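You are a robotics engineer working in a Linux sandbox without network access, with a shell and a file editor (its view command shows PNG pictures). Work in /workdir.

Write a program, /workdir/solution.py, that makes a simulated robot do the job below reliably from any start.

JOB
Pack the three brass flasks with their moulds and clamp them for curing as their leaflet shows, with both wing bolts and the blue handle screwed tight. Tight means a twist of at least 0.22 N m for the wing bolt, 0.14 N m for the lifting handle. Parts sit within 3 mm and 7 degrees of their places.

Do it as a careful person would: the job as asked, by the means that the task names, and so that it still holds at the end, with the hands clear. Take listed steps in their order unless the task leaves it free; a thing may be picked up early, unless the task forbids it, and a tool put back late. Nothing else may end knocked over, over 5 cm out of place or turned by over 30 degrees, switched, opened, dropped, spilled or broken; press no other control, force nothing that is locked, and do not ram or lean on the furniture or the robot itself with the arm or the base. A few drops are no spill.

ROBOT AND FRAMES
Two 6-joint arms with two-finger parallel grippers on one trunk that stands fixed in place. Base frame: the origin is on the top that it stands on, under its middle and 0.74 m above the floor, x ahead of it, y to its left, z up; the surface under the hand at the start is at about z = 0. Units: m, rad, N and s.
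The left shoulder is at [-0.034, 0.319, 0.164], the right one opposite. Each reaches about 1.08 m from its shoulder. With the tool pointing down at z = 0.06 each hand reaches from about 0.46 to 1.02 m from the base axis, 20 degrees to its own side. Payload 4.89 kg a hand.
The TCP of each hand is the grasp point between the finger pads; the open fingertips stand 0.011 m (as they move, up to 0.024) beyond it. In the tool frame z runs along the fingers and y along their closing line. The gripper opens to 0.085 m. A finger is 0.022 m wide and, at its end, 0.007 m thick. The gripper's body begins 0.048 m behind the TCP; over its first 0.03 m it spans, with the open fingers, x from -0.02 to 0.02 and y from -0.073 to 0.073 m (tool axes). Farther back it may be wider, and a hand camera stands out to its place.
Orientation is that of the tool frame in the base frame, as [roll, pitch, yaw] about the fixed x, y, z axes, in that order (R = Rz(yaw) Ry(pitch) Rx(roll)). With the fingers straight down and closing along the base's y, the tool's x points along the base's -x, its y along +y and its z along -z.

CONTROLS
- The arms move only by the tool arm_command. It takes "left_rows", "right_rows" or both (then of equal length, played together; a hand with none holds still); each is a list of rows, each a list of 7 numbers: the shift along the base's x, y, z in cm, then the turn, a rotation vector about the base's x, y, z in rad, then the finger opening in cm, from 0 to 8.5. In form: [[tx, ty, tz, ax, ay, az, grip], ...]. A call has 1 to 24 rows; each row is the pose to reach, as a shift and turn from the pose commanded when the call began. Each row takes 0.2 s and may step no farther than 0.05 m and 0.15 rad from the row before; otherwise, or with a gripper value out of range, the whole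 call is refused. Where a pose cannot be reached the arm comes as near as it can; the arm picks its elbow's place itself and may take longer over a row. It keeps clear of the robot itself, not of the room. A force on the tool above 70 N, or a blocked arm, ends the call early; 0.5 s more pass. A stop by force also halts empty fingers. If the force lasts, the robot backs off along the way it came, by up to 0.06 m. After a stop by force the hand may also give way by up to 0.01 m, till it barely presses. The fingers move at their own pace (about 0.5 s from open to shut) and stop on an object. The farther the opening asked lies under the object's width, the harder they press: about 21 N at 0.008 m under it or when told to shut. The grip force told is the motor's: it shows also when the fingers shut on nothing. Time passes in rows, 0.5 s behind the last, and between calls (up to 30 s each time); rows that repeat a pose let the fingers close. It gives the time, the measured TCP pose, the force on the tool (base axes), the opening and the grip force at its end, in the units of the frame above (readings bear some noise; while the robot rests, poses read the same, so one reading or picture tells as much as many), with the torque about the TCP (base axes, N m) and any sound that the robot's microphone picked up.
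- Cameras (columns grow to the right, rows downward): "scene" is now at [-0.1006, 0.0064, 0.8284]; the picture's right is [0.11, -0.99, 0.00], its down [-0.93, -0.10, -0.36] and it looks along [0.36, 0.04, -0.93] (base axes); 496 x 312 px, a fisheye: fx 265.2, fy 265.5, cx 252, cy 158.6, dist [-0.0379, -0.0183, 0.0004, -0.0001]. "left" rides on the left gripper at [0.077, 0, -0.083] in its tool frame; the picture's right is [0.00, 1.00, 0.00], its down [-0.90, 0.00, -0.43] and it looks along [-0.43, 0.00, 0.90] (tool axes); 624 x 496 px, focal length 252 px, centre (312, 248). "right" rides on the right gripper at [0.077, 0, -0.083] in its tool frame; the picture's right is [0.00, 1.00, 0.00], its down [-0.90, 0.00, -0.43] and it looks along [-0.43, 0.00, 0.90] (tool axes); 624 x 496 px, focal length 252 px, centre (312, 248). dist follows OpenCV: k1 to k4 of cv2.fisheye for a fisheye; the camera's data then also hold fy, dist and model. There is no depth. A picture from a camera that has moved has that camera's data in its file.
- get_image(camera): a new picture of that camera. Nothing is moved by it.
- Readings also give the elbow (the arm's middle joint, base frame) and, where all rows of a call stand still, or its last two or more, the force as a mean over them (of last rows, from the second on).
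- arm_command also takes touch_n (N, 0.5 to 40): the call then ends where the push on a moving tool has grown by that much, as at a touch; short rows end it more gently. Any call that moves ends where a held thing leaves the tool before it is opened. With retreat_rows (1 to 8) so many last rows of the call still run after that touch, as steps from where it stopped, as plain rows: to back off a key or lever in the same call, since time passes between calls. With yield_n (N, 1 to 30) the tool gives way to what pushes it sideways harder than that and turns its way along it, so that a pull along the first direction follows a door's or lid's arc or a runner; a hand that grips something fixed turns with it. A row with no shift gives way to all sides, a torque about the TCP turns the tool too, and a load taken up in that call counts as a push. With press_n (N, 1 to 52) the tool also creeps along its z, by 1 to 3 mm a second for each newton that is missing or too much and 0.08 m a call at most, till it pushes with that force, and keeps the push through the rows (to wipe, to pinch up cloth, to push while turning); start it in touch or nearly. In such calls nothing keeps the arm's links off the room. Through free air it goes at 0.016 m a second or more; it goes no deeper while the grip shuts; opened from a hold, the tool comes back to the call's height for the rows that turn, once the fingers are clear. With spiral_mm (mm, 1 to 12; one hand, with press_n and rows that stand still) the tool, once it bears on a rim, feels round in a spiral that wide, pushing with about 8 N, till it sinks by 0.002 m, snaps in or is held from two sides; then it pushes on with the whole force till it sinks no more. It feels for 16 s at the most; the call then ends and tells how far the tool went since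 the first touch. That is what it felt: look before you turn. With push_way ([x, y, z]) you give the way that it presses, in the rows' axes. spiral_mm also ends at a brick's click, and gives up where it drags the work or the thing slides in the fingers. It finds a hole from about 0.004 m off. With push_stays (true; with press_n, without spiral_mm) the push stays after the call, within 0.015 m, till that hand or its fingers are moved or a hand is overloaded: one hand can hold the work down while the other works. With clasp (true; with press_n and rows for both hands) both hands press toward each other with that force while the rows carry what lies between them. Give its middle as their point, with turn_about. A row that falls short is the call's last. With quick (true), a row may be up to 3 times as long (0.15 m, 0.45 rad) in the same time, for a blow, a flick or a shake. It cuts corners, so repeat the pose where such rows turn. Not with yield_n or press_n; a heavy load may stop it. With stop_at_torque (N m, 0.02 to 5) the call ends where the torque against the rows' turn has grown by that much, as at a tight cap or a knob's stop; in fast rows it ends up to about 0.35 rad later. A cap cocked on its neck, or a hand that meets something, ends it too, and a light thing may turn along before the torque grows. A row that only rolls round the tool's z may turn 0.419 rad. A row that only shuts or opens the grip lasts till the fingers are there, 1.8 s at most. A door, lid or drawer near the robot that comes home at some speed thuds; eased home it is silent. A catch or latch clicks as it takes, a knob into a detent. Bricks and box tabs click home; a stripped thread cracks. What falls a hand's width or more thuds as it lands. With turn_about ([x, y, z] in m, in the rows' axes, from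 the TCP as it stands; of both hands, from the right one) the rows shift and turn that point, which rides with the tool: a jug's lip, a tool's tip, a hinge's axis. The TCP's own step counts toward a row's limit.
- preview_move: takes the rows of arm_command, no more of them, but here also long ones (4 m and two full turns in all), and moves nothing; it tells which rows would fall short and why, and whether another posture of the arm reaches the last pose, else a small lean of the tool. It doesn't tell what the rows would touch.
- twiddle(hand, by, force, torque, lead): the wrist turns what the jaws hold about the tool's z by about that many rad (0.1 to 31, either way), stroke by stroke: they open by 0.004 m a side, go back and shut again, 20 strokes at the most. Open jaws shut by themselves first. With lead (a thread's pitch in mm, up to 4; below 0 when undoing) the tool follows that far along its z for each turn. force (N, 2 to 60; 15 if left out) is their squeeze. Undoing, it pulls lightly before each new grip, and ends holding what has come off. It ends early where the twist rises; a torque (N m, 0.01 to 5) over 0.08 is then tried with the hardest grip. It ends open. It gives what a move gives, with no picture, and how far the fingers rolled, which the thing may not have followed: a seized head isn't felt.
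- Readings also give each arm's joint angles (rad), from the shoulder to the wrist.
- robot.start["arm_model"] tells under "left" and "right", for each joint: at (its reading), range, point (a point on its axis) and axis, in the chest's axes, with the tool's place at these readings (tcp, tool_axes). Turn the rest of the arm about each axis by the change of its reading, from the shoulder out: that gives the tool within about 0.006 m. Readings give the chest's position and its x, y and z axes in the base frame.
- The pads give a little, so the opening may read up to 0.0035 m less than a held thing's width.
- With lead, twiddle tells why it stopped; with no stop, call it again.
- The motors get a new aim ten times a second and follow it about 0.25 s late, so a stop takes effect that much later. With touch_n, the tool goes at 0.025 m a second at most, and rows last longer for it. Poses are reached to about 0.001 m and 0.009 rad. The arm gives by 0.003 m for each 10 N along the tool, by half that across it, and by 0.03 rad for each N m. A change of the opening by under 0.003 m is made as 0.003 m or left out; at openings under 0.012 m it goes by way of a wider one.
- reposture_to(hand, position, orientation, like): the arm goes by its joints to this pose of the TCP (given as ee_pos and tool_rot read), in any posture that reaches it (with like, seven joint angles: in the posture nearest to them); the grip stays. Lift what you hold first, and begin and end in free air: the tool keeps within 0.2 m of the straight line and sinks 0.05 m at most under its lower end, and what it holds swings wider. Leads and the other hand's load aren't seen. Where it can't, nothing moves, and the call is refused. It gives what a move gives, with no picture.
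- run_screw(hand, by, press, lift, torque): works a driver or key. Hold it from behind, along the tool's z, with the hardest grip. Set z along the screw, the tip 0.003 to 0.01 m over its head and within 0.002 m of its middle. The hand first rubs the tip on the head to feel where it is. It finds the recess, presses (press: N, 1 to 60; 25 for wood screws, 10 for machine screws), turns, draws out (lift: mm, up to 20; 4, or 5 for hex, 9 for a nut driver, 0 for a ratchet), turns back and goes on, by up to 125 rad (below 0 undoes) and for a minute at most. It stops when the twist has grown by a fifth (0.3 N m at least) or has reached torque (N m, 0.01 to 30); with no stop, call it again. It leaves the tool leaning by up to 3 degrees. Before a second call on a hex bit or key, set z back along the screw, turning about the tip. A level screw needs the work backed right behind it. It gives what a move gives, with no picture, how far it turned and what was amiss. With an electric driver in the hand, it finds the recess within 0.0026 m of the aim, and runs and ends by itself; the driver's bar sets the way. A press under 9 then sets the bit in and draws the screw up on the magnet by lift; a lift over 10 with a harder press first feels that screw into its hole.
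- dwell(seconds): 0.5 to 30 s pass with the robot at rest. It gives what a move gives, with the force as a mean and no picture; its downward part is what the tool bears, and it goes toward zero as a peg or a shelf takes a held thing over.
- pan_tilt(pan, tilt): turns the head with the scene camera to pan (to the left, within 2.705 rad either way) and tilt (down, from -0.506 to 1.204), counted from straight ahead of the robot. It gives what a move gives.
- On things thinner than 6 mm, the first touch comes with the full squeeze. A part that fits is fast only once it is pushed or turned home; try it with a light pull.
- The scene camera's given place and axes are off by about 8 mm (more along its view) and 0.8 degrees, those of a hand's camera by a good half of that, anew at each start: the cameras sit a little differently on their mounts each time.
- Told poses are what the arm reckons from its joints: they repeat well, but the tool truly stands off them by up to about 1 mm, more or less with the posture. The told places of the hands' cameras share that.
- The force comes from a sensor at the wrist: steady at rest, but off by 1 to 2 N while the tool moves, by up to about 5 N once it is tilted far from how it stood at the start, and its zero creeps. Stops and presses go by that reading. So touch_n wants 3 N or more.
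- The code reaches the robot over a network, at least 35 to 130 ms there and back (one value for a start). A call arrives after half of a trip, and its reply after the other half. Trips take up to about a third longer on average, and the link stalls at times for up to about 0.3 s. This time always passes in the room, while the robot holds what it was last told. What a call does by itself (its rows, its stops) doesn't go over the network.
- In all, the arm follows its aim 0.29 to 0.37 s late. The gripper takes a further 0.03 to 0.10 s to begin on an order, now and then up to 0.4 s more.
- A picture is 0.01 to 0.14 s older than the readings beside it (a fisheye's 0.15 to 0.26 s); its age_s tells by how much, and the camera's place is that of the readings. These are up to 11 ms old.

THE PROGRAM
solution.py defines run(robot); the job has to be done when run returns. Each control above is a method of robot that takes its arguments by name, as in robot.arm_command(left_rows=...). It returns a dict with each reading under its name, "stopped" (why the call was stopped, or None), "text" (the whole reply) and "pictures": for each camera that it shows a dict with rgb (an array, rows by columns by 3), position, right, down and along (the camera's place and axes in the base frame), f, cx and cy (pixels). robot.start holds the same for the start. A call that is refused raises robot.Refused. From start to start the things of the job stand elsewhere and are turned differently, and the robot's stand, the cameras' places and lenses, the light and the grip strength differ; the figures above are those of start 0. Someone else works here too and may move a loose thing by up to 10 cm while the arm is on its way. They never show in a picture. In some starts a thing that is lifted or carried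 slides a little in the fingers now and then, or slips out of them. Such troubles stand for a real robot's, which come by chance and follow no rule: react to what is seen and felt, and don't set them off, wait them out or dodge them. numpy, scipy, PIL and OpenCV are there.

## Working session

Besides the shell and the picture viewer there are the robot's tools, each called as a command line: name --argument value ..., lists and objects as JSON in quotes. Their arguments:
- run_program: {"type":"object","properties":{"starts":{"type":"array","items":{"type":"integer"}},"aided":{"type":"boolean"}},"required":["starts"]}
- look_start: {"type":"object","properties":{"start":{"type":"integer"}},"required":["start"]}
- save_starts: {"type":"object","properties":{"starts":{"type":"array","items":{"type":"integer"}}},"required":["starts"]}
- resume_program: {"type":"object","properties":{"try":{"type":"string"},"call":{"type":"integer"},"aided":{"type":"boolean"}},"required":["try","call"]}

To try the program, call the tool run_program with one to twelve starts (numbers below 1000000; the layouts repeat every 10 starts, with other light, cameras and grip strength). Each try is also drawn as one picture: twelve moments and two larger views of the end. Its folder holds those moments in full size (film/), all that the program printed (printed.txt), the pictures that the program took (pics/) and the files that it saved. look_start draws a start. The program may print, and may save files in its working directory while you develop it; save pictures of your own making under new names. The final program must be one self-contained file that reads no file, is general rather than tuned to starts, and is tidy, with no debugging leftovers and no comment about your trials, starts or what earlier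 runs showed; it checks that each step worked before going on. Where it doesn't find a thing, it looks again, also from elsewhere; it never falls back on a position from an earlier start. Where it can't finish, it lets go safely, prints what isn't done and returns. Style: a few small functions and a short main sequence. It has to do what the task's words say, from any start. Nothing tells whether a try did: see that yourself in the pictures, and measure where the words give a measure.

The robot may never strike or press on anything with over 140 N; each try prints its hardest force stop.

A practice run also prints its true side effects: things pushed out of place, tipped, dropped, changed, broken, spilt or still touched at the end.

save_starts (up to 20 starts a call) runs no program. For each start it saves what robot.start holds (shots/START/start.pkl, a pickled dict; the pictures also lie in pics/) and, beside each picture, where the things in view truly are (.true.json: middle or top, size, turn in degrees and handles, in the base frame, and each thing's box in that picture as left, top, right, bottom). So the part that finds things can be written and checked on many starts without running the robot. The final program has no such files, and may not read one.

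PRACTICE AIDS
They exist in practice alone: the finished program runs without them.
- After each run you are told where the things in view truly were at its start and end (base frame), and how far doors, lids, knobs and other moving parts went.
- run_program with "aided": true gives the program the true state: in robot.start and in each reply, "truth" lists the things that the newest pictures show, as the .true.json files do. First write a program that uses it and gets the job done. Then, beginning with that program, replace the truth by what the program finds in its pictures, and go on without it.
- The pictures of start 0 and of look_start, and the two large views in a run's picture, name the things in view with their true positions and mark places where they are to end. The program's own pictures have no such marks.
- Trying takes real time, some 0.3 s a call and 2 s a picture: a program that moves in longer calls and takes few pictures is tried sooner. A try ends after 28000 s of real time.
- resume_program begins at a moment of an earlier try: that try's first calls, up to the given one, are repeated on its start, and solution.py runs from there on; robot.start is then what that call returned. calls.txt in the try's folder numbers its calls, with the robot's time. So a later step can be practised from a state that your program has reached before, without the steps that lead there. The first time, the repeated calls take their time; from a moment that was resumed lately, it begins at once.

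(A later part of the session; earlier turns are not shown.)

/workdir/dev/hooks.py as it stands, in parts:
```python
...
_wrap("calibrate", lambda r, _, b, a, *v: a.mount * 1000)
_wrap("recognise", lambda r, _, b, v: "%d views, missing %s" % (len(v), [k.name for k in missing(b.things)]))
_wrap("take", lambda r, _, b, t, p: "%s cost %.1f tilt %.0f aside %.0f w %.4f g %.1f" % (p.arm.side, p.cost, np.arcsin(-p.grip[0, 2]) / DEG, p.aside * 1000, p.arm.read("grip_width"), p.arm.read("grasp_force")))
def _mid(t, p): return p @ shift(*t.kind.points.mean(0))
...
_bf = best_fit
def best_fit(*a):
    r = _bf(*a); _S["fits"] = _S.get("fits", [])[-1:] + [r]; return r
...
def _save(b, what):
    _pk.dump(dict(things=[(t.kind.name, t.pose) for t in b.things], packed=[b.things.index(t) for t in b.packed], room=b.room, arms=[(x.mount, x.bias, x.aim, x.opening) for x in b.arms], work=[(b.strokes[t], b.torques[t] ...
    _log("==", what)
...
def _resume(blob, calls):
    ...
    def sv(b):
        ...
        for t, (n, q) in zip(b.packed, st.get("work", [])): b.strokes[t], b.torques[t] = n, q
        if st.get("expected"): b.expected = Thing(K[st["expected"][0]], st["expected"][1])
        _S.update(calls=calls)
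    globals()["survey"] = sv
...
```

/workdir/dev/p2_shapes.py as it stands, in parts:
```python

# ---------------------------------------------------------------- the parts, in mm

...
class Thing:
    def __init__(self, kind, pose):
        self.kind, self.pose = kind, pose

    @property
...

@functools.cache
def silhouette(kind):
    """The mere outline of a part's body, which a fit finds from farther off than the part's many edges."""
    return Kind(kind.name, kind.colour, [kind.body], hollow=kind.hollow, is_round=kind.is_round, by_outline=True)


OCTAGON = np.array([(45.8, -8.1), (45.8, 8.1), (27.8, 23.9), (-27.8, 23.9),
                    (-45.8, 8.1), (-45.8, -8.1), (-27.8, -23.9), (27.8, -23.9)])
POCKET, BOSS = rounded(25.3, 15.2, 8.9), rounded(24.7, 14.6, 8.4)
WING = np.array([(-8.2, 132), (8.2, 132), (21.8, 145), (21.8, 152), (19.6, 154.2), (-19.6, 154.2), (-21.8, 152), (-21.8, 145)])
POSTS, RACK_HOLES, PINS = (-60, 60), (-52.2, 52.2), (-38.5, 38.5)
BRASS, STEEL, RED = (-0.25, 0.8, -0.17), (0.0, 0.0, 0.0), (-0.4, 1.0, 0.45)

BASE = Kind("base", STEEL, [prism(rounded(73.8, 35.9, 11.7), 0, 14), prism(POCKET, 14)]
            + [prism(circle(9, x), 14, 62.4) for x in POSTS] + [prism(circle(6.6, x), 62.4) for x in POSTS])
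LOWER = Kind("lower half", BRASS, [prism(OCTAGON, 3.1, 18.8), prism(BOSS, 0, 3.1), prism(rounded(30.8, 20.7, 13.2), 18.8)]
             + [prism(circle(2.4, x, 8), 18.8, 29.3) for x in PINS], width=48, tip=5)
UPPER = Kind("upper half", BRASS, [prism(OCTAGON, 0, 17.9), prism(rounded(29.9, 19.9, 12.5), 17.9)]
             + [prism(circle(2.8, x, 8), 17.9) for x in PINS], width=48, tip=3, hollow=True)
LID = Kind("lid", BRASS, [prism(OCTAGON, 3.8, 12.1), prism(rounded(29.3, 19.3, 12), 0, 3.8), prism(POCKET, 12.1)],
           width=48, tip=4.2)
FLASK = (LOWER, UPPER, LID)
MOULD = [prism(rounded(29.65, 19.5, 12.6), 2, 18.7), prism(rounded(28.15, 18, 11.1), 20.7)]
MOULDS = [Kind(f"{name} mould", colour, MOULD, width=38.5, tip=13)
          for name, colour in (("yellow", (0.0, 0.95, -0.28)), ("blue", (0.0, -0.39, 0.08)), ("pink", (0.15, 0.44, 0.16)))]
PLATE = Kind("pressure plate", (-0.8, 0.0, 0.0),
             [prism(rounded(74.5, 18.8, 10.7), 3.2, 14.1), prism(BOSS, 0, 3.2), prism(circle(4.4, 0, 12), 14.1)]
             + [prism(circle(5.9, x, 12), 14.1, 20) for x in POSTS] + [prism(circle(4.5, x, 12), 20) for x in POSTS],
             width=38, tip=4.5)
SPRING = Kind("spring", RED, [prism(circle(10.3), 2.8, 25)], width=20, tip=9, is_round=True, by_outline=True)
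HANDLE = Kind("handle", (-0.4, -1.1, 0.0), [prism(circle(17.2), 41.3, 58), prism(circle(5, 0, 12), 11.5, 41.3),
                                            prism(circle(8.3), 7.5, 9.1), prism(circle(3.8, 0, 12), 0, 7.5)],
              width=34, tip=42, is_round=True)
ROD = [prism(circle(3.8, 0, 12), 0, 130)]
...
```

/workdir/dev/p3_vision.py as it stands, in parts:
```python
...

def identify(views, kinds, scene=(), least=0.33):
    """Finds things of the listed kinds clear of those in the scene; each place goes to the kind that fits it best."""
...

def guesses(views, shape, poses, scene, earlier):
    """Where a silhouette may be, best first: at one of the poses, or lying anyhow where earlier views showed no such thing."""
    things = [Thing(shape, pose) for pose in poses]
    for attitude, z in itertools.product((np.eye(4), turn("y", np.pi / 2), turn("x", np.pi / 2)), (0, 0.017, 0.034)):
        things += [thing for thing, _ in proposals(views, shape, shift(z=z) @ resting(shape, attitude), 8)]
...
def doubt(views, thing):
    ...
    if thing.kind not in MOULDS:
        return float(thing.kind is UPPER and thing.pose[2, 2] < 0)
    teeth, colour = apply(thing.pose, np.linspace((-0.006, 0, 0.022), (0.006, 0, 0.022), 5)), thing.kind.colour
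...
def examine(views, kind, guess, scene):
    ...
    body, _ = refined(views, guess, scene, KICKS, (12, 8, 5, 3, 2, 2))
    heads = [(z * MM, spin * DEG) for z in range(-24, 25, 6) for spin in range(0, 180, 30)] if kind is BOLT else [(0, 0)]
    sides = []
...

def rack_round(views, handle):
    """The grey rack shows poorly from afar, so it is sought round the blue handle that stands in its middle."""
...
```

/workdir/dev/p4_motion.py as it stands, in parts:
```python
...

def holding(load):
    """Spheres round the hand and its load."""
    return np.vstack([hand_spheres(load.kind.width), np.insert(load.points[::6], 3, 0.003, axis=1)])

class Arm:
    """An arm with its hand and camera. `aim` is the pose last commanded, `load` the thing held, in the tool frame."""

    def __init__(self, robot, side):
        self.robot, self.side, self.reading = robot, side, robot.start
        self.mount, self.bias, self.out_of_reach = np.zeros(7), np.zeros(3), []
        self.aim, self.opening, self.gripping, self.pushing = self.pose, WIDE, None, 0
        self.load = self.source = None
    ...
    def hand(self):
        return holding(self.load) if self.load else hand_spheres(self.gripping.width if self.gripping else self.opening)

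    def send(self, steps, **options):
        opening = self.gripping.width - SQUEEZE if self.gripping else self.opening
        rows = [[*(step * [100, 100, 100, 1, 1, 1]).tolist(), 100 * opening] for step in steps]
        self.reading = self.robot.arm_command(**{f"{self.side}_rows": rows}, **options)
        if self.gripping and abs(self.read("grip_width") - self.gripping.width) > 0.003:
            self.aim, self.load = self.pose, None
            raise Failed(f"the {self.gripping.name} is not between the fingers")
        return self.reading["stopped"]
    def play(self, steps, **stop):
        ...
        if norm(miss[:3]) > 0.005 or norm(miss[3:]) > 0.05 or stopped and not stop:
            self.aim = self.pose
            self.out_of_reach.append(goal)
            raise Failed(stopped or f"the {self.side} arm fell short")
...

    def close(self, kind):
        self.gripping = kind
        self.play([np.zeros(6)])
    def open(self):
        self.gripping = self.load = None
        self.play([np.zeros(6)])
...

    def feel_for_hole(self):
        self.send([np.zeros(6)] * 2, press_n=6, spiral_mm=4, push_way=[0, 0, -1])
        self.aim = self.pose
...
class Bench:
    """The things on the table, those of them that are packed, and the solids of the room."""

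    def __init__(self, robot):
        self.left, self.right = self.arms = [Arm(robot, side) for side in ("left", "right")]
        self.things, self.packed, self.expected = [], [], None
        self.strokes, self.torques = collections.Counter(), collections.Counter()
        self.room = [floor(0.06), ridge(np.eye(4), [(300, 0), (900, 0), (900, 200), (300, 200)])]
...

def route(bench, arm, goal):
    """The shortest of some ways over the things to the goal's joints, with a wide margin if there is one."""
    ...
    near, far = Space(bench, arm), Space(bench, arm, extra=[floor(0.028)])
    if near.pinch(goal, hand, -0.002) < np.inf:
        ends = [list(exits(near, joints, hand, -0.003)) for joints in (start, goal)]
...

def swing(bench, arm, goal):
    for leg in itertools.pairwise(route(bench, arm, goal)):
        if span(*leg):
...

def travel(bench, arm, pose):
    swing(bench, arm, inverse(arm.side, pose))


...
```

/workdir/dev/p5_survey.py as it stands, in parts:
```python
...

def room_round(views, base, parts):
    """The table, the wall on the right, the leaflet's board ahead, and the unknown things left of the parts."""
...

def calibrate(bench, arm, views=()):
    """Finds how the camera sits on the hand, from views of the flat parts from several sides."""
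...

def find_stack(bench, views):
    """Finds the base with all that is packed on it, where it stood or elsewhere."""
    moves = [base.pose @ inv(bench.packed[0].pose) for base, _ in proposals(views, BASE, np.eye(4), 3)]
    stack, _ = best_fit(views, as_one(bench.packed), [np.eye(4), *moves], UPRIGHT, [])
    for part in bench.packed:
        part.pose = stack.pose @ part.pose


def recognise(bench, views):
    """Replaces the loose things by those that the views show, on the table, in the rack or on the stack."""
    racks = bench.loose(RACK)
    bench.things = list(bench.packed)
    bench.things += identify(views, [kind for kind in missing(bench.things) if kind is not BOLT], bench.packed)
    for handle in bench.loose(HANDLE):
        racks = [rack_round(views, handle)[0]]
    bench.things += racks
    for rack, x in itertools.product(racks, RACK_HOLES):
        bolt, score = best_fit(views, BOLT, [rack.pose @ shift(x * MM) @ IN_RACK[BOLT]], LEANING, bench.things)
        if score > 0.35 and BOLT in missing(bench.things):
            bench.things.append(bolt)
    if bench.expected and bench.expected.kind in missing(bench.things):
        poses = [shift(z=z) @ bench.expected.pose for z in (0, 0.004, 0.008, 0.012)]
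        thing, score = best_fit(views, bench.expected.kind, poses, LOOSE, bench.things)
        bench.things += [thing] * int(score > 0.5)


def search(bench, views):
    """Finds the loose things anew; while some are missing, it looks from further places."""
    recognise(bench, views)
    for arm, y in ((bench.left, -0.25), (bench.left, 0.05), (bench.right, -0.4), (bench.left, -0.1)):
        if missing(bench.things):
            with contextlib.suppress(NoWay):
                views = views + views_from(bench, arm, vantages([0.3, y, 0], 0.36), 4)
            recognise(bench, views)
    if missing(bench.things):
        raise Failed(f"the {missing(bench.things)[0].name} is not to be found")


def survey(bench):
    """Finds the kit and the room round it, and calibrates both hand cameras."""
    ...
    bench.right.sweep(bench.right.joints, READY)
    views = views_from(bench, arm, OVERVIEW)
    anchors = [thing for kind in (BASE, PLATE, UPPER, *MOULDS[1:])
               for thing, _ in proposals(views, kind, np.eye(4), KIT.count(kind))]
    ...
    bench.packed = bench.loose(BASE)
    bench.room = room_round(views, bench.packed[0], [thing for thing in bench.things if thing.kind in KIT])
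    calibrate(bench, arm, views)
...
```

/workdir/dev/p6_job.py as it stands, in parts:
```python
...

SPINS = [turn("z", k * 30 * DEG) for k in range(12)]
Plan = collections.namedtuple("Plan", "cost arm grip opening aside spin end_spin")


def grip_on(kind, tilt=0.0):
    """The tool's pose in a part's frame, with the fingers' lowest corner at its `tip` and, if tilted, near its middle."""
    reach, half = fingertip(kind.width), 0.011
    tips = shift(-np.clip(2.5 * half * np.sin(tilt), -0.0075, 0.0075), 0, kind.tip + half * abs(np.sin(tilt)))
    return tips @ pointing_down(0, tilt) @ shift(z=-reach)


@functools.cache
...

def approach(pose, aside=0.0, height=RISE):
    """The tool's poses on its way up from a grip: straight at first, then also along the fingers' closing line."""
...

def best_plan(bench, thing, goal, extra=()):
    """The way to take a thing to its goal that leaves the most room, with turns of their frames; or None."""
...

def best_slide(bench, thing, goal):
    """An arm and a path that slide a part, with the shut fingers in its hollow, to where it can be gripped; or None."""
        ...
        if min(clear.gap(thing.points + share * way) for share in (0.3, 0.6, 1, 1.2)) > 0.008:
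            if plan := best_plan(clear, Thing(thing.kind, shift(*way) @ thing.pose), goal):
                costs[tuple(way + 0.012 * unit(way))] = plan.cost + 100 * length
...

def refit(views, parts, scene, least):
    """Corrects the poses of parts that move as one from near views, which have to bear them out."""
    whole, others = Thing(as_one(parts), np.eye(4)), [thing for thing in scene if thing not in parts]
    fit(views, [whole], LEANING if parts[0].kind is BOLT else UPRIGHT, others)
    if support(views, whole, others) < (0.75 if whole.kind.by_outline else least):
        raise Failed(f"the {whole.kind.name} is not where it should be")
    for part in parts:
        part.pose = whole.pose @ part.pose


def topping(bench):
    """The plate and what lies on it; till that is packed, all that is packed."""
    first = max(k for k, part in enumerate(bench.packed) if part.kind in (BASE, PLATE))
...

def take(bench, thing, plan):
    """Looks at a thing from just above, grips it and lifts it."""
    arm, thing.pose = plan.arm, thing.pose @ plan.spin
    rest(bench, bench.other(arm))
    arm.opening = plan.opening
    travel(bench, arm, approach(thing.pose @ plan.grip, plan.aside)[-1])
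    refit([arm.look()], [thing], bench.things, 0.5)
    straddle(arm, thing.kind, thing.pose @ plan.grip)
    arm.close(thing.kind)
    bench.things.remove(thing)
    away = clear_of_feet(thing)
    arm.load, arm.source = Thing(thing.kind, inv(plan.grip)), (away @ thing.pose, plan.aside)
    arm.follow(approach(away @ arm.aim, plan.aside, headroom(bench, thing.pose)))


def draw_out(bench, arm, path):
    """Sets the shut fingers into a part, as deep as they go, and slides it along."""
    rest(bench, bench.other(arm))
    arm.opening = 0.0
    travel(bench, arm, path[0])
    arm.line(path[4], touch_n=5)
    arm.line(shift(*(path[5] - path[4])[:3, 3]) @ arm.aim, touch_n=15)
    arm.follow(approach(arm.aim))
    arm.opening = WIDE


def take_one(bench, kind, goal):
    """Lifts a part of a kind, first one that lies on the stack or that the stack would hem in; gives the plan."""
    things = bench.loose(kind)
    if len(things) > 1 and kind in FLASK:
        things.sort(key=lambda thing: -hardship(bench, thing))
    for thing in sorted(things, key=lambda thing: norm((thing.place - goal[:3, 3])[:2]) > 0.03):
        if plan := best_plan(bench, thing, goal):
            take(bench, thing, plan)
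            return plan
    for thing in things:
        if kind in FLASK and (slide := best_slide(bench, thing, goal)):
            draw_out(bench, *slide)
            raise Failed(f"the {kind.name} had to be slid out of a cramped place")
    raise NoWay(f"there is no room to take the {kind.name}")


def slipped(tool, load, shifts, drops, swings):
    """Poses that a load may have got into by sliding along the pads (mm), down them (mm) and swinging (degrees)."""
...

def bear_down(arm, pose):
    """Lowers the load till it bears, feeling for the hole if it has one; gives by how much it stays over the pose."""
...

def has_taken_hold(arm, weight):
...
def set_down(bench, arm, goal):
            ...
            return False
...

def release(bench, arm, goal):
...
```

```bash
cd /workdir/dev; mkdir -p old/e27; cp p?_*.py hooks.py old/e27/; cat > e28.py <<'EOF'
from ed import *
# ---- parts
sub(P2,'''    def __init__(self, kind, pose):
        self.kind, self.pose = kind, pose
''','''    """A part at a pose. `has_fallen`: it does not stand upright on the table, in the rack or on its seat."""

    def __init__(self, kind, pose, has_fallen=False):
        self.kind, self.pose, self.has_fallen = kind, pose, has_fallen
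''')
# ---- vision
between(P3,'def identify(','def best_fit(','''def identify(views, kinds):
    """Finds things of the listed kinds; each place goes to the kind that fits it best."""
    rated = []
    for kind in dict.fromkeys(kinds):
        for thing, tint in proposals(views, kind, IN_RACK.get(kind, np.eye(4)), 7 if kind.colour[1] > 0.7 else 4):
            fit(views, [thing], UPRIGHT, reaches=(5, 5, 4, 3, 2))
            rated.append((support(views, thing) * min(1.0, tint / 0.45), thing))
    found, wanted = [], list(kinds)
    for score, thing in sorted(rated, key=lambda pair: -pair[0]):
        if score > 0.33 and thing.kind in wanted and all(norm((thing.place - other.place)[:2]) > 0.025 for other in found):
            found.append(thing)
            wanted.remove(thing.kind)
    return found


def standing(kind):
    """The trust in the pose of a part that stands upright; a bolt may lean in its hole."""
    return LEANING if kind is BOLT else UPRIGHT


''')
sub(P3,'''(0, 0.017, 0.034)):''','''levels):''')
sub(P3,'''def guesses(views, shape, poses, scene, earlier):
    """Where a silhouette may be, best first: at one of the poses, or lying anyhow where earlier views showed no such thing."""
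    things = [Thing(shape, pose) for pose in poses]
''','''def guesses(views, shape, poses, scene, earlier):
    """Where a silhouette may be, best first: at one of the poses, or lying anyhow where earlier views showed no such thing."""
    things, levels = [Thing(shape, pose) for pose in poses], (0, 0.017, 0.034, poses[-1][2, 3])
''')
sub(P3,'range(-24, 25, 6)','range(-42, 43, 6)')
sub(P3,'float(thing.kind is UPPER and','float(thing.kind in (UPPER, SPRING) and')
sub(P3,'def rack_round(','''def settled(views, seen, seat, scene):
    """A part as it was seen to lie, but squarely on the table, in the rack or at its seat's height if that fits as well."""
    kind, least = seen.kind, support(views, seen, scene) - 0.06
    for z in (IN_RACK[kind][2, 3], seat[2, 3], seen.place[2]) if kind in IN_RACK else (0, seat[2, 3]):
        upright = shift(*seen.middle[:2], z) @ turn("z", heading(seen.pose))
        thing, score = best_fit(views, kind, [upright], standing(kind), scene)
        if score > least and seen.pose[2, 2] > 0.98 and abs(z - seen.place[2]) < 0.006:
            return thing
    return Thing(kind, seen.pose, has_fallen=True)


def rack_round(''')
# ---- motion
sub(P4,'''def holding(load):
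    """Spheres round the hand and its load."""
    return np.vstack([hand_spheres(load.kind.width),''','''def holding(load, width):
    """Spheres round the hand and its load."""
    return np.vstack([hand_spheres(width),''')
sub(P4,'''    """An arm with its hand and camera. `aim` is the pose last commanded, `load` the thing held, in the tool frame."""
''','''    """An arm with its hand and camera.

    `aim`: the pose last commanded; `gripping`: the width gripped; `load`: what is carried, in the tool frame;
    `source`: the thing as it lay before, and the sideways approach by which it was taken.
    """
''')
sub(P4,'self.pose, WIDE, None, 0','self.pose, WIDE, 0.0, 0')
sub(P4,'holding(self.load) if self.load else hand_spheres(self.gripping.width if self.gripping else self.opening)','holding(self.load, self.gripping) if self.load else hand_spheres(self.gripping or self.opening)')
sub(P4,'self.gripping.width - SQUEEZE if','max(self.gripping - SQUEEZE, 0) if')
sub(P4,'- self.gripping.width) >','- self.gripping) >')
sub(P4,'f"the {self.gripping.name} is not between the fingers"','f"the {self.side} hand does not hold its part"')
sub(P4,'''            self.aim = self.pose
            self.out_of_reach''','''            is_held_back = not stopped and norm(self.read("force")) > 10
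            self.aim = goal if is_held_back else self.pose
            self.out_of_reach''')
sub(P4,'''    def close(self, kind):
        self.gripping = kind''','''    def close(self, width):
        self.gripping = width''')
sub(P4,'self.gripping = self.load = None','self.gripping, self.load = 0.0, None')
sub(P4,'''    def feel_for_hole(self):
        self.send([np.zeros(6)] * 2, press_n=6, spiral_mm=4, push_way=[0, 0, -1])''','''    def press(self, **search):
        self.send([np.zeros(6)] * 2, press_n=6, push_way=[0, 0, -1], **search)''')
sub(P4,'''    """The things on the table, those of them that are packed, and the solids of the room."""
''','''    """The things on the table, those that are packed, those whose place is unsure, and the solids of the room."""
''')
sub(P4,'''        self.things, self.packed, self.expected = [], [], None
''','''        self.things, self.packed, self.unsure, self.first_views = [], [], [], []
        self.next_seat, self.left_edge = np.eye(4), -np.inf
''')
sub(P4,'''def travel(bench, arm, pose):
    swing(bench, arm, inverse(arm.side, pose))
''','''def travel(bench, arm, pose, margin=-0.002):
    swing(bench, arm, inverse(arm.side, pose), margin)
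''')
sub(P4,'''def swing(bench, arm, goal):
    for leg in itertools.pairwise(route(bench, arm, goal)):''','''def swing(bench, arm, goal, margin=0.0):
    for leg in itertools.pairwise(route(bench, arm, goal, margin)):''')
sub(P4,'def route(bench, arm, goal):','def route(bench, arm, goal, end_margin):')
sub(P4,'near.pinch(goal, hand, -0.002)','near.pinch(goal, hand, end_margin)')
# ---- survey
sub(P5,'travel(bench, arm, pose)\n                views','travel(bench, arm, pose, -0.002 if arm.load else 0.012)\n                views')
between(P5,'def room_round(','def calibrate(','''def wider_views(bench, views):
    """The views, and then time and again with more from further places."""
    yield views
    for arm, y in ((bench.left, -0.25), (bench.left, 0.05), (bench.right, -0.4), (bench.left, -0.1)):
        with contextlib.suppress(NoWay):
            views = views + views_from(bench, arm, vantages([0.3, y, 0], 0.36), 4)
        yield views


def fence(bench):
    """A solid over the unknown things that lie to the left of every part seen so far."""
    bench.left_edge = max(bench.left_edge, *(thing.points[:, 1].max() for thing in bench.things))
    frame = shift(y=bench.left_edge + 0.012) @ turn("z", np.pi / 2)
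    return ridge(frame, [(0, 0), (900, 0), (900, 140), (40, 140)], right=-200)


def room_round(bench, views):
    """The table, the wall on the right, the leaflet's board ahead, and the fence on the left."""
    brightness, middle = mosaic(views, 0.0)[0][..., 0].copy(), bench.packed[0].place[:2]
    x, y = (np.vstack([part.points for part in bench.things if part.kind in KIT])[:, :2] - middle).T
    wall = boundary(brightness, middle + [0.09, 0], [-np.pi / 2], -y.min())
    board = boundary(brightness, middle + [0, 0.08], np.arange(-6, 6.1, 0.75) * DEG, x.max() - 0.015)
    return [floor(0.0), ridge(wall, [(0, 0), (500, 0), (500, 2000), (0, 2000)]),
            ridge(board, [(0, 0), (500, 0), (500, 270), (143, 270)]), fence(bench)]


''')
between(P5,'def find_stack(','def survey(','''def recognise(views):
    """The things that the views show, on the table and in the rack."""
    things = identify(views, KIT)
    for handle in [thing for thing in things if thing.kind is HANDLE]:
        rack, _ = rack_round(views, handle)
        things.append(rack)
        for x in RACK_HOLES:
            bolt, score = best_fit(views, BOLT, [rack.pose @ shift(x * MM) @ IN_RACK[BOLT]], LEANING, things)
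            things += [bolt] * int(score > 0.35)
    return things


def find_kit(bench, views):
    for more_views in wider_views(bench, views):
        things = recognise(more_views)
        if not missing(things):
            return things
    raise Failed(f"the {missing(things)[0].name} is not to be found")


''')
sub(P5,'''    views = views_from(bench, arm, OVERVIEW)
    anchors''','''    views = bench.first_views = views_from(bench, arm, OVERVIEW)
    anchors''')
sub(P5,'    search(bench, views)\n','    bench.things = find_kit(bench, views)\n')
sub(P5,'room_round(views, bench.packed[0], [thing for thing in bench.things if thing.kind in KIT])','room_round(bench, views)')
open(P5,'a').write('''

def find_stack(bench, views):
    """Finds the base with all that is packed on it, where it stood or elsewhere."""
    moves = [base.pose @ inv(bench.packed[0].pose) for base, _ in proposals(views, BASE, np.eye(4), 3)]
    stack, _ = best_fit(views, as_one(bench.packed), [np.eye(4), *moves], UPRIGHT, [])
    for part in bench.packed:
        part.pose = stack.pose @ part.pose


def is_still_there(bench, views, thing):
    seen, score = best_fit(views, thing.kind, [thing.pose], standing(thing.kind), bench.without(thing).things)
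    return score > 0.33 and norm(seen.middle - thing.middle) < 0.005


def look_closely(bench, guess):
    """Near views from several sides of something that may be there."""
    scene = copy.copy(bench)
    scene.things = [*bench.things, guess]
    poses = [pose for distance in (0.22, 0.28) for pose in vantages(guess.middle, distance, ASLANT)]
    return views_from(scene, bench.left, poses, 4)


def find_again(bench, thing, views):
    """Finds a part that fell or was moved, by looking closely at the likeliest places."""
    kind, rest_of_bench, tried = thing.kind, bench.without(thing), []
    scene = rest_of_bench.things
    for more_views in wider_views(bench, views):
        for guess in guesses(more_views, silhouette(kind), [thing.pose, bench.next_seat], scene, bench.first_views)[:4]:
            if all(norm(guess.middle - place) > 0.015 for place in tried):
                tried.append(guess.middle)
                near = look_closely(rest_of_bench, guess)
                seen, score = examine(near, kind, guess, scene)
                if score > 0.47:
                    return settled(near, seen, bench.next_seat, scene)
    raise Failed(f"the {kind.name} is not to be found")
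''')
# ---- job
between(P6,'SPINS = ','def grip_on(','''SPINS = [turn("z", k * 30 * DEG) for k in range(12)]
# `spin` turns the part's frame so that it looks the same; `pose` is the tool's in that frame.
Grip = collections.namedtuple("Grip", "cost spin pose width opening aside")
Plan = collections.namedtuple("Plan", "cost arm grip goal")


def symmetries(kind):
    return SPINS[::1 if kind.is_round else 6]


''')
between(P6,'@functools.cache\ndef grips(','def approach(','''@functools.cache
def grips(kind):
    """Ways to take a part that stands upright, plainest first."""
    shifts = [(x, z) for x in ((0, 12, -12) if kind in (*FLASK, PLATE) else [0])
              for z in {LOWER: (0, 6), UPPER: (0, 6), BOLT: [-6]}.get(kind, [0])]
    asides = [0] if kind in IN_RACK else (0, 35, -35)
    tilts = range(0 if kind is BOLT else -48, 49, 8)
    ways = [Grip(abs(tilt) / 12 + abs(x) / 4 + abs(z) / 2 + (9 - play) / 1.5 + abs(aside) / 10, spin,
                 shift(x * MM, 0, z * MM) @ grip_on(kind, tilt * DEG), kind.width, kind.width + play * MM, aside * MM)
            for tilt, (x, z), play, aside, spin in itertools.product(tilts, shifts, (9, 5), asides, symmetries(kind))]
    return sorted(ways, key=lambda grip: grip.cost)


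def is_downward(tool):
    return tool[2, 2] < -0.5 and abs(tool[2, 1]) < 0.5


def holds(thing):
    """Ways to take a part that has fallen, across its body from any side, plainest first; a bolt is held at its balance."""
    kind, is_rod, ways = thing.kind, thing.kind.is_round or thing.kind is BOLT, []
    level, up = turn("z", np.arctan2(thing.pose[2, 1], thing.pose[2, 0]) * is_rod), 33 * (kind is BOLT)
    for side, tilt, x in itertools.product(SPINS[::3], range(0, 360, 6), (0, 12, -12) if kind in (*FLASK, PLATE) else [0]):
        width, spin = np.ptp(kind.body @ side[:3, 1]), level @ side if is_rod else np.eye(4)
        tips = shift(*kind.middle + np.array([x, 0, up]) * MM) @ level @ side @ pointing_down(0, tilt * DEG)
        tool = thing.pose @ tips
        if width < 0.07 and is_downward(tool):
            ways += [Grip(4 * (1 + tool[2, 2]) + 12 * abs(tool[2, 1]) + abs(x) / 4 + (8 - depth) / 2 + (13 - play) / 2, spin,
                          inv(spin) @ tips @ shift(z=depth * MM - fingertip(width)), width, width + play * MM, 0.0)
                     for depth in (8, 5, 2, -1) for play in (13, 9, 5)]
    return sorted(ways, key=lambda grip: grip.cost)


''')
between(P6,'def best_plan(','def best_slide(','''def best_plan(bench, thing, goals, extra=()):
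    """The way to take a thing to one of some goals that leaves the most room; or None. Flat parts keep their way round."""
    kind, best = thing.kind, Plan(np.inf, None, None, None)
    lift, heights = headroom(bench, thing.pose), [headroom(bench, goal) for goal in goals]
    may_turn = kind.is_round or kind is BOLT or thing.has_fallen
    for arm, handicap in ((bench.left, 0.0), (bench.right, 12.0)):
        space, after = (Space(scene, arm, REST[bench.other(arm).side], extra) for scene in (bench, bench.without(thing)))
        for grip in holds(thing) if thing.has_fallen else grips(kind):
            if grip.cost + handicap >= best.cost:
                break
            pose, hand = thing.pose @ grip.spin, hand_spheres(grip.opening)
            ends = [(goal, height) for goal, height in zip(goals, heights)
                    if is_downward(goal @ grip.pose) and (may_turn or pose[:3, 0] @ goal[:3, 0] > 0)]
            path = approach(pose @ grip.pose, grip.aside, lift)
            cost = grip.cost + handicap + 0.3 * norm(offset(arm.aim, path[0])[3:]) + space.pinch_at(path, hand) if ends else np.inf
            if cost < best.cost and space.has_exit(path[-1], hand) \\
                    and after.has_exit(path[-1], holding(Thing(kind, inv(grip.pose)), grip.width)):
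                for goal, height in ends:
                    end = approach(goal @ grip.pose, height=height)
                    total = cost + 0.3 * norm(offset(path[0], end[0])[3:])
                    if total < best.cost and (total := total + after.pinch_at(end, hand_spheres(grip.width + PLAY))) < best.cost:
                        best = Plan(total, arm, grip, goal)
    return best if best.arm else None


def plan_to(bench, thing, seat, extra=()):
    """A plan to bring a part to its seat. Once fallen, a flat part has none, and a bolt is let go well over its seat."""
    if thing.has_fallen and not thing.kind.is_round:
        return best_plan(bench, thing, [shift(z=LET_SLIDE) @ seat @ spin for spin in SPINS]) if thing.kind is BOLT else None
    return best_plan(bench, thing, [seat @ spin for spin in symmetries(thing.kind)], extra)


def hardship(bench, thing):
    """The cost of taking a thing once the flasks stand at their full height."""
    base = bench.packed[0]
    plan = plan_to(bench, thing, base.pose @ shift(z=0.15), [planes_of(prism(OCTAGON, 0, 143)) @ inv(base.pose)])
    return plan.cost if plan else np.inf


def free_spots(bench, points, room, near):
    """Poses on the table, nearest first, at which some points keep that much room from all things."""
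    base = bench.packed[0]
    spots = [shift(*base.place[:2] + [x, y]) @ turn("z", heading(base.pose))
             for x in np.arange(-0.16, 0.17, 0.02) for y in np.arange(-0.24, 0.21, 0.02)]
    return sorted((spot for spot in spots if bench.gap(apply(spot, points)) > room),
                  key=lambda spot: norm(spot[:2, 3] - near[:2]))


def plan_aside(bench, thing):
    """A plan to lay a fallen part on a free spot: upright, else so that it topples upright, else to be turned later."""
    kind = thing.kind
    radius = norm(kind.points - kind.middle, axis=1).max()
    spots = free_spots(bench.without(thing), np.zeros((1, 3)), radius + 0.025, bench.packed[0].place)[:48:4]
    for tilt in (90, 180) if kind in IN_RACK else (0, 60, 70, 90, 180):
        attitudes = [resting(kind, turn("y", tilt * DEG) @ side) for side in SPINS[:12 if tilt else 1:3]]
        if plan := best_plan(bench, thing, [spot @ spin @ attitude for spot in spots for spin in SPINS[::3] for attitude in attitudes]):
            return plan


''')
sub(P6,'best_plan(clear, Thing(thing.kind, shift(*way) @ thing.pose), goal)','plan_to(clear, Thing(thing.kind, shift(*way) @ thing.pose), goal)')
sub(P6,'SPINS = [turn(','''# How far over its seat a bolt that is held by its shaft is let go.
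LET_SLIDE = 0.026
SPINS = [turn(''')
between(P6,'def refit(','def topping(','''def refit(views, parts, scene, least):
    """Corrects the poses of parts that move as one from near views, which have to bear them out."""
    kind, pose, others = as_one(parts), parts[0].pose, [thing for thing in scene if thing not in parts]
    turns = [moved(pose, np.r_[0, 0, 0, yaw * DEG * UP]) @ inv(pose) for yaw in ([0] if kind.is_round else (0, 3.5, -3.5))]
    whole, score = best_fit(views, kind, turns, standing(parts[0].kind), others)
    if score < (0.75 if kind.by_outline and not parts[0].has_fallen else least):
        raise Failed(f"the {kind.name} is not where it should be")
    for part in parts:
        part.pose = whole.pose @ part.pose


''')
between(P6,'def take(','def draw_out(','''def take(bench, thing, plan):
    """Looks at a thing from just above, grips it and lifts it."""
    arm, grip = plan.arm, plan.grip
    rest(bench, bench.other(arm))
    arm.opening = grip.opening
    travel(bench, arm, approach(thing.pose @ grip.spin @ grip.pose, grip.aside)[-1])
    bench.unsure.append(thing)
    refit([arm.look()], [thing], bench.things, 0.4 if thing.has_fallen else 0.5)
    thing.pose = thing.pose @ grip.spin
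    straddle(arm, thing.kind, thing.pose @ grip.pose)
    arm.close(grip.width)
    bench.things.remove(thing)
    away = clear_of_feet(thing)
    thing.pose, arm.load, arm.source = away @ thing.pose, Thing(thing.kind, inv(grip.pose)), (thing, grip.aside)
    arm.follow(approach(away @ arm.aim, grip.aside, headroom(bench, thing.pose)))


def bear_down(arm, pose):
    """Lowers the load till it bears, feeling for the hole if it has one; gives by how much it stays over the pose."""
    bears = arm.line(shift(z=-0.006) @ pose, touch_n=8)
    for search in ({}, {"spiral_mm": 4}):
        if arm.pose[2, 3] - pose[2, 3] > ON_RIM.get(arm.load.kind, np.inf):
            arm.press(**search)
    return arm.pose[2, 3] - pose[2, 3] if bears else np.inf


def release(bench, arm, goal, aside=0.0):
    """Lets go of the load at its goal; gives the thing."""
    thing = arm.source[0]
    thing.pose, thing.has_fallen = goal, goal[2, 2] < 0.98
    bench.things.append(thing)
    ungrasp(arm, aside)
    return thing


def lay_down(bench, arm, goal, aside=0.0):
    path = approach(goal @ inv(arm.load.pose), aside)
    travel(bench, arm, path[-1])
    if aside:
        arm.follow(path[:0:-1])
    bear_down(arm, path[0])
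    release(bench, arm, goal, aside)


''')
between(P6,'def take_one(','def slipped(','''def take_one(bench, kind, seat):
    """Lifts a part of a kind, first one that has fallen, lies on the stack or would be hemmed in by it; gives the plan."""
    things = bench.loose(kind)
    if len(things) > 1 and kind in FLASK:
        things.sort(key=lambda thing: -hardship(bench, thing))
    for thing in sorted(things, key=lambda thing: (not thing.has_fallen, norm((thing.place - seat[:3, 3])[:2]) > 0.03)):
        if plan := plan_to(bench, thing, seat):
            take(bench, thing, plan)
            return plan
        if thing.has_fallen and (plan := plan_aside(bench, thing)):
            take(bench, thing, plan)
            lay_down(bench, plan.arm, plan.goal)
            raise Failed(f"the fallen {kind.name} had to be laid down anew")
    for thing in things:
        if kind in FLASK and (slide := best_slide(bench, thing, seat)):
            bench.unsure.append(thing)
            draw_out(bench, *slide)
            raise Failed(f"the {kind.name} had to be slid out of a cramped place")
    raise NoWay(f"there is no room to take the {kind.name}")


''')
s=open(P6).read(); i=s.rindex('def bear_down('); j=s.index('def has_taken_hold('); s=s[:i]+s[j:]
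i=s.rindex('def release('); j=s.index('def drift('); s=s[:i]+s[j:]; open(P6,'w').write(s)
sub(P6,'''        arm.line(shift(z=0.01) @ pose)
''','''        if arm.gripping < BOLT.width:
            return True
        arm.line(shift(z=0.01) @ pose)
''')
sub(P6,'arm, spin = plan.arm, plan.end_spin','arm, spin = plan.arm, inv(kept) @ plan.goal')
sub(P6,'''    plan = take_one(bench, kind, seat())
    arm, spin = plan.arm, inv(kept) @ plan.goal''','''    plan = take_one(bench, kind, seat())
    arm, spin = plan.arm, inv(seat()) @ plan.goal''')
sub(P6,'''            refit_stack(views, bench, thing)
''','''            if kind is not PLATE:
                refit_stack(views, bench, thing)
''')
sub(P6,'bench.expected = Thing(kind, seat())','bench.next_seat = seat()')
sub(P6,'''    bench.packed.append(thing)
    return thing''','''    bench.packed.append(thing)
    bench.unsure.clear()
    return thing''')
between(P6,'def make_room(','# ------------------------------------------------------------','''def make_room(bench, plate):
    """Moves the plate away in good time if the stack would come to stand in the way of taking it."""
    if plate.place[2] < 0.005 and not plate.has_fallen and hardship(bench, plate) > 5:
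        for spot in free_spots(bench, PLATE.points, 0.028, plate.place):
            if hardship(bench, Thing(PLATE, spot)) < 4 and (plan := plan_to(bench, plate, spot)):
                arm = plan.arm
                take(bench, plate, plan)
                sight_load(hover(bench, arm, plan.goal), arm.load)
                set_down(bench, arm, plan.goal)
                release(bench, arm, plan.goal)
                refit([arm.look()], [plate], bench.things, 0.5)
                return bench.unsure.clear()


''')
sub(P6,'arm.close(kind)','arm.close(kind.width)'); sub(P6,'arm.close(HANDLE)','arm.close(HANDLE.width)')
between(P6,'def put_back(','def rise_clear(','''def put_back(bench, arm):
    """Returns the load to where it was taken from, or else to the nearest free spot."""
    space, (thing, aside) = Space(bench, arm), arm.source
    spots = [(spot @ spin, 0.0) for spot in free_spots(bench, thing.kind.points, 0.028, thing.place) for spin in SPINS[::3]]
    for pose, aside in [(thing.pose, aside), *spots]:
        path = approach(pose @ inv(arm.load.pose), aside)
        if space.pinch_at(path, hand_spheres(arm.opening)) < np.inf and space.has_exit(path[-1], arm.hand):
            return lay_down(bench, arm, pose, aside)
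    raise NoWay(f"there is no room to put the {thing.kind.name} down")


''')
between(P6,'def recover(','def pack_and_clamp(','''def recover(bench):
    """Lets go, and finds anew the stack and each part that is not surely where it was."""
    let_go(bench)
    views = views_from(bench, bench.left, OVERVIEW)
    find_stack(bench, views)
    views += views_of_stack(bench, 3)
    refit_stack(views[-3:], bench)
    movable = [thing for thing in bench.things if thing.kind is SPRING or thing.kind is not RACK and thing not in bench.packed]
    bench.unsure += [thing for thing in movable if thing not in bench.unsure and not is_still_there(bench, views, thing)]
    bench.packed = [part for part in bench.packed if part not in bench.unsure]
    for thing in bench.unsure.copy():
        bench.things = [*bench.without(thing).things, find_again(bench, thing, views)]
        bench.unsure.remove(thing)
        bench.room[-1] = fence(bench)


''')
EOF
python3 e28.py && bash build.sh && grep -n "end_spin\|plan.spin\|plan.aside\|plan.opening\|expected\|feel_for_hole\|LOOSE" p?_*.py
```

```text
1679 ../solution.py
p6_job.py:115:def plan_aside(bench, thing):
p6_job.py:254:        if thing.has_fallen and (plan := plan_aside(bench, thing)):
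```

```bash
cd /workdir/dev; cat > e29.py <<'EOF'
from ed import *
between(P3,'def settled(','def rack_round(','''def settled(views, seen, heights, scene):
    """A part as it was seen to lie, but upright on the table, in the rack or at one of some heights if that fits as well."""
    kind, least = seen.kind, support(views, seen, scene) - 0.06
    for z in [IN_RACK[kind][2, 3], *heights, seen.place[2]] if kind in IN_RACK else [0, *heights]:
        upright = shift(*seen.middle[:2], z) @ turn("z", heading(seen.pose))
        thing, score = best_fit(views, kind, [upright], standing(kind), scene)
        if score > least and seen.pose[2, 2] > 0.98 and abs(z - seen.place[2]) < 0.006:
            return thing
    return Thing(kind, seen.pose, has_fallen=True)


''')
sub(P5,'''    kind, rest_of_bench, tried = thing.kind, bench.without(thing), []
    scene = rest_of_bench.things
''','''    kind, scene, tried = thing.kind, bench.without(thing).things, []
    poses = [bench.next_seat] if thing.has_fallen else [thing.pose, bench.next_seat]
''')
sub(P5,'near = look_closely(rest_of_bench, guess)','near = look_closely(bench.without(thing), guess)')
sub(P5,'settled(near, seen, bench.next_seat, scene)','settled(near, seen, [pose[2, 3] for pose in poses], scene)')
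H='hooks.py'
sub(H,'''_wrap("recognise", lambda r, _, b, v: "%d views, missing %s" % (len(v), [k.name for k in missing(b.things)]))''',
'''_wrap("recognise", lambda r, _, v: "%d views, missing %s" % (len(v), [k.name for k in missing(r)]))
def _tl(t): return np.arccos(np.clip(t.pose[2, 2], -1, 1)) / DEG
_wrap("examine", lambda r, _, v, k, g, sc: "%d views %.2f at %s tilt %.0f %s" % (len(v), r[1], r[0].middle * 1000, _tl(r[0]), _truth(r[0])))
_wrap("find_again", lambda r, _, b, t, v: "from %s to %s tilt %.0f fallen %s %s" % (t.place * 1000, r.place * 1000, _tl(r), r.has_fallen, _truth(r)))
_wrap("lay_down", lambda r, _, b, a, g, *x: "at %s tilt %.0f" % (g[:3, 3] * 1000, _tl(Thing(None, g))))''')
sub(H,'''(p.arm.side, p.cost, np.arcsin(-p.grip[0, 2]) / DEG, p.aside * 1000,''','''(p.arm.side, p.cost, np.arccos(-p.arm.aim[2, 2] * .9999) / DEG, p.grip.aside * 1000,''')
sub(H,'''expected=b.expected and (b.expected.kind.name, b.expected.pose))''','''seat=b.next_seat, edge=b.left_edge, fallen=[t.has_fallen for t in b.things], unsure=[(b.things.index(t) if t in b.things else -1, t.kind.name, t.pose) for t in b.unsure])''')
sub(H,'''        if st.get("expected"): b.expected = Thing(K[st["expected"][0]], st["expected"][1])
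''','''        if st.get("expected"): b.next_seat = st["expected"][1]; b.unsure = [Thing(K[n.name], shift(.3, 0, 0)) for n in missing(b.things)]
        else:
            b.next_seat, b.left_edge = st["seat"], st["edge"]; b.unsure = [b.things[i] if i >= 0 else Thing(K[n], p) for i, n, p in st["unsure"]]
            for t, f in zip(b.things, st["fallen"]): t.has_fallen = f
        b.first_views = [View(p, b.left.mount, WIDE) for p in [dict(p, rgb=cv2.imdecode(np.frombuffer(p["rgb"], "u1"), 1)) for p in st.get("pics", [])]]
''')
open('resume.sh','w').write('''# resume.sh RUN STATE_NO CALL [extra.py]
cd /workdir/dev; python3 -c "
import base64,pickle,glob,json,cv2,numpy as np,os
from PIL import Image
st=pickle.load(open('../runs/$1/state%04d.pkl'%$2,'rb')); s='$1'.split('_')[1]
run=[r for r in sorted(glob.glob('../runs/*_'+s)) if os.path.exists(r+'/log.txt') and 'recognise' in open(r+'/log.txt').read()[:200]][-1]
F=sorted(f for f in glob.glob(run+'/pics/*left.png') if not os.path.basename(f).startswith('000'))[:6]
st['pics']=[dict(json.load(open(f[:-3]+'json')),rgb=cv2.imencode('.jpg',np.array(Image.open(f).convert('RGB')),[1,80])[1].tobytes()) for f in F]
print('_resume(%r,$3)'%base64.b64encode(pickle.dumps(st)))" > _res.py; bash build.sh hooks.py _res.py $4
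''')
# offline planner test
s=open('t11.py').read()
s=s.replace("Arm.feel_for_hole=lambda a:None","Arm.press=lambda a,**k:None").replace("lib.recover=lambda b:None","lib.recover=lambda b:b.unsure.clear()")
s=s.replace("tl=np.arcsin(-p.grip[0,2]); d=(p.grip-grip_on(t.kind,tl))","g=p.grip; tl=np.arcsin(-g.pose[0,2]); d=(g.pose-grip_on(t.kind,tl))").replace("t.pose@p.spin@p.grip,p.aside),hand_spheres(p.opening)","t.pose@g.spin@g.pose,g.aside),hand_spheres(g.opening)").replace("if p.aside","if g.aside").replace("p.opening<","g.opening<")
s=s.replace("lib.fit=lambda *a,**k:None;","lib.fit=lambda *a,**k:None;")
open('t11.py','w').write(s)
EOF
python3 e29.py && bash build.sh && mkdir -p ../tmp/w_old && cp ../tmp/world?.pkl ../tmp/w_old/ && bash par.sh t9.py
```

```text
1679 ../solution.py
Traceback (most recent call last):
  File "/workdir/dev/t9.py", line 26, in <module>
    survey(b); calibrate=cal
    ~~~~~~^^^
  File "p5_survey", line 114, in survey
  File "p5_survey", line 66, in calibrate
  File "p5_survey", line 25, in views_from
  File "p4_motion", line 250, in travel
  File "p4_motion", line 246, in swing
  File "p4_motion", line 106, in sweep
  File "p4_motion", line 89, in follow
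  File "p4_motion", line 64, in play
lib.Failed: the left arm fell short
Traceback (most recent call last):
  File "/workdir/dev/t9.py", line 26, in <module>
    survey(b); calibrate=cal
    ~~~~~~^^^
  File "p5_survey", line 114, in survey
  File "p5_survey", line 66, in calibrate
  File "p5_survey", line 25, in views_from
  File "p4_motion", line 250, in travel
  File "p4_motion", line 246, in swing
  File "p4_motion", line 106, in sweep
  File "p4_motion", line 89, in follow
  File "p4_motion", line 64, in play
lib.Failed: the left arm fell short
```

```bash
cd /workdir/dev; python3 - <<'EOF'
from ed import *
sub('t9.py',"  W={}\n","  W={}; _l=Arm.look\n  def lk(a): v=_l(a); a.bias[:]=0; a.aim=a.pose; return v\n  Arm.look=lk; _p=Arm.play\n  def pl(a,*x,**k): a.aim=a.pose; return _p(a,*x,**k)\n  _s=Arm.sweep\n  def sw(a,*x): a.aim=a.pose; return _s(a,*x)\n  Arm.sweep=sw\n")
EOF
bash par.sh t9.py
```

```text
 0 20 mount [-1.9  0.3  5.8  4.1  2.4 -1.2  1.4] err 1.2/2.2 wall,board,others [0.0, 0.0, 0.0] [-0.884  0.012  0.468  0.481] t 57 cpu 26

 1 20 mount [ 0.1 -2.1 -2.6 -4.  -1.5  1.   2.3] err 0.8/1.8 wall,board,others [0.0, 0.0, 0.0] [-0.884 -0.012  0.468  0.469] t 61 cpu 26

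 2 20 mount [-2.3  2.1 -5.  -0.3 -1.   0.5  0.8] err 0.9/1.6 wall,board,others [0.0, 0.0, 0.0] [-0.883 -0.035  0.468  0.468] t 60 cpu 26

 3 20 mount [ -2.5   2.3   5.2  -3.8  10.6 -10.5   1.6] err 1.4/2.1 wall,board,others [0.0, 0.0, 0.0] [-0.883  0.035  0.468  0.478] t 56 cpu 26

 4 20 mount [ 3.  -3.8 11.  -1.3 -7.4  1.6  1.7] err 1.5/2.0 wall,board,others [0.0, 0.0, 0.0] [-0.883  0.035  0.468  0.478] t 62 cpu 26

 5 20 mount [ 1.6  1.5  5.3 -9.  -0.8 -3.6  1.5] err 1.1/1.8 wall,board,others [0.0, 0.0, 0.0] [-0.884  0.     0.468  0.465] t 62 cpu 25

 6 20 mount [-0.5  2.2 -5.5 -0.4 -5.2  3.3  1.8] err 1.2/2.8 wall,board,others [0.0, 0.0, 0.0] [-0.884  0.012  0.468  0.476] t 80 cpu 26

 7 20 mount [-1.2 -3.  -2.2 -3.1  4.6 10.   1.1] err 1.2/2.4 wall,board,others [0.0, 0.0, 0.0] [-0.883  0.035  0.468  0.482] t 55 cpu 26

 8 20 mount [ 1.6  4.4 -3.7  0.8  2.9 -1.5  0.4] err 1.1/1.9 wall,board,others [0.0, 0.0, 0.0] [-0.884  0.012  0.468  0.474] t 61 cpu 26

 9 20 mount [ 3.7 -3.3 -1.3 -0.7  4.8 -1.   1.8] err 1.0/1.9 wall,board,others [0.0, 0.0, 0.0] [-0.884  0.     0.468  0.483] t 63 cpu 26
```

```bash
cd /workdir/dev; python3 - <<'EOF'
import pickle,numpy as np
for s in range(10):
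    a,ra=pickle.load(open(f'../tmp/world{s}.pkl','rb')); b,rb=pickle.load(open(f'../tmp/w_old/world{s}.pkl','rb'))
    d={}
    for n,p in a: d[n]=max(d.get(n,0),min(np.linalg.norm(p[:3,3]-q[:3,3]) for m,q in b if m==n)*1000)
    print(s,' '.join('%s %.1f'%(k[:5],v) for k,v in d.items()),[round(float(np.abs(x-y).max()),3) for x,y in zip(ra,rb)])
EOF
bash par.sh t11.py
```

```text
0 sprin 0.4 lower 0.0 upper 0.0 blue  0.4 lid 0.0 pink  0.5 base 0.0 press 0.0 yello 0.6 handl 0.4 rack 0.1 wing  2.5 [0.0, 0.0, 0.0, 0.0]
1 sprin 0.4 lower 0.0 upper 0.1 base 0.0 pink  0.5 lid 0.1 blue  0.4 press 0.0 handl 0.6 yello 0.1 rack 0.1 wing  1.1 [0.0, 0.0, 0.0, 0.0]
2 sprin 0.2 lower 0.0 upper 0.0 base 0.0 lid 0.1 blue  0.5 pink  0.2 press 0.0 yello 0.6 handl 0.4 rack 0.1 wing  3.9 [0.0, 0.0, 0.0, 0.0]
3 sprin 0.2 lower 0.0 lid 0.0 upper 0.0 base 0.0 handl 0.4 blue  0.4 press 0.0 pink  0.1 yello 0.5 rack 0.0 wing  0.4 [0.0, 0.0, 0.0, 0.0]
4 sprin 0.4 lower 0.0 base 0.0 lid 0.0 upper 0.0 blue  0.5 pink  0.4 press 0.0 yello 0.1 handl 0.8 rack 0.0 wing  0.8 [0.0, 0.0, 0.0, 0.001]
5 sprin 0.4 lower 0.0 upper 0.0 base 0.0 lid 0.0 blue  0.6 pink  0.4 press 0.0 yello 0.5 handl 0.5 rack 0.1 wing  1.5 [0.0, 0.0, 0.0, 0.0]
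6 sprin 1.0 lower 0.1 base 0.1 upper 0.1 blue  0.1 pink  0.1 press 0.1 lid 0.1 yello 0.1 handl 0.2 rack 0.1 wing  1.9 [0.0, 0.001, 0.0, 0.0]
7 sprin 0.6 lower 0.0 upper 0.0 lid 0.0 base 0.0 blue  0.2 pink  0.5 press 0.0 handl 0.7 yello 0.5 rack 0.1 wing  2.1 [0.0, 0.0, 0.0, 0.0]
8 sprin 0.7 lower 0.0 upper 0.0 blue  0.2 lid 0.0 base 0.0 pink  0.3 press 0.0 yello 0.1 handl 0.5 rack 0.1 wing  1.6 [0.0, 0.0, 0.0, 0.0]
9 sprin 0.5 lower 0.0 upper 0.0 blue  0.3 base 0.0 pink  0.5 lid 0.0 press 0.0 yello 0.6 handl 1.1 rack 0.0 wing  2.0 [0.0, 0.0, 0.0, 0.0]
0 ok t 458 cpu 27 rv4 low yel upp-32x-12 lid+16x-12(12) low blu upp lid+8 low pin-8 upp lid pre-48 spr spr han+8(7) turn:l sv180,120,60 win side-90 win+24 side-90 turn:l turn:l turn:l
1 ok t 422 cpu 24 rv4 low yel-8 upp lid+8 low blu upp lid+8 low pin upp lid pre+24 spr spr han(3) turn:l sv180,120,60 win side-90 win+24 side-90 turn:l turn:l turn:l
2 ok t 419 cpu 25 rv4 low+8^ yel upp lid-32 low blu upp lid+16 low pin upp lid pre spr spr han+8(7) turn:l sv180,120,60 win+8 side-90 win+32 side-90 turn:l turn:l turn:l
Looking again: the lid had to be slid out of a cramped place.
3 ok t 438 cpu 40 rv4 low yel-8 upp lid+8 low blu upp lid low pin upp DRAWl[0.045 0.026 0.   ] yaw7 tilt15 lid pre spr spr han+8(7) turn:l sv180,120,60 win side-90 win+24 side-120 turn:l turn:l turn:l
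4 ok t 426 cpu 24 rv4 low yel upp+16 lid+16 low blu upp lid+8 low pin upp lid pre spr spr+8 han+8(6) turn:l sv180,120,60 win+8 side-90 win+24 side-120 turn:l turn:l turn:l
5 ok t 421 cpu 25 rv4 low yel upp lid+16 low blu upp lid low pin+32(4) upp lid pre-16 spr spr han turn:l sv180,120,60 win side-90 win+16 side-120 turn:l turn:l turn:l
Looking again: the upper half had to be slid out of a cramped place.
6 ok t 558 cpu 74 rv6 low yel upp-24 lidR low blu upp lidR-24 low pin DRAWr[0.052 0.    0.   ] yaw4 tilt30 upp+24(8) lid+8 pre spr+8 spr hanR(3) turn:l sv120,60,180 winR side+120 winR+24 side-60 turn:l turn:r turn:l
Looking again: the lid had to be slid out of a cramped place.
7 ok t 433 cpu 46 rv4 low-24 yel upp+8 lid low blu upp lid low pin upp DRAWl[0.045 0.026 0.   ] yaw40 tilt30 lid+8 pre+8 spr spr han+8(6) turn:l sv180,120,60 win side-90 win+24 side-120 turn:l turn:l turn:l
8 ok t 437 cpu 26 rv7 low+16 yel upp lid+24x-12s(5) low blu upp lid low pin upp lid+8 pre-32 spr spr han+8(7) turn:l sv180,120,60 win side-90 win+24 side-120 turn:l turn:l turn:l
9 ok t 430 cpu 25 rv4 low+32x12 yel upp lid-40x-12(4) low blu upp lid low pin upp lid pre spr spr han+8(6) turn:l sv180,120,60 win side-90 win+24 side-90 turn:l turn:l turn:l
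```

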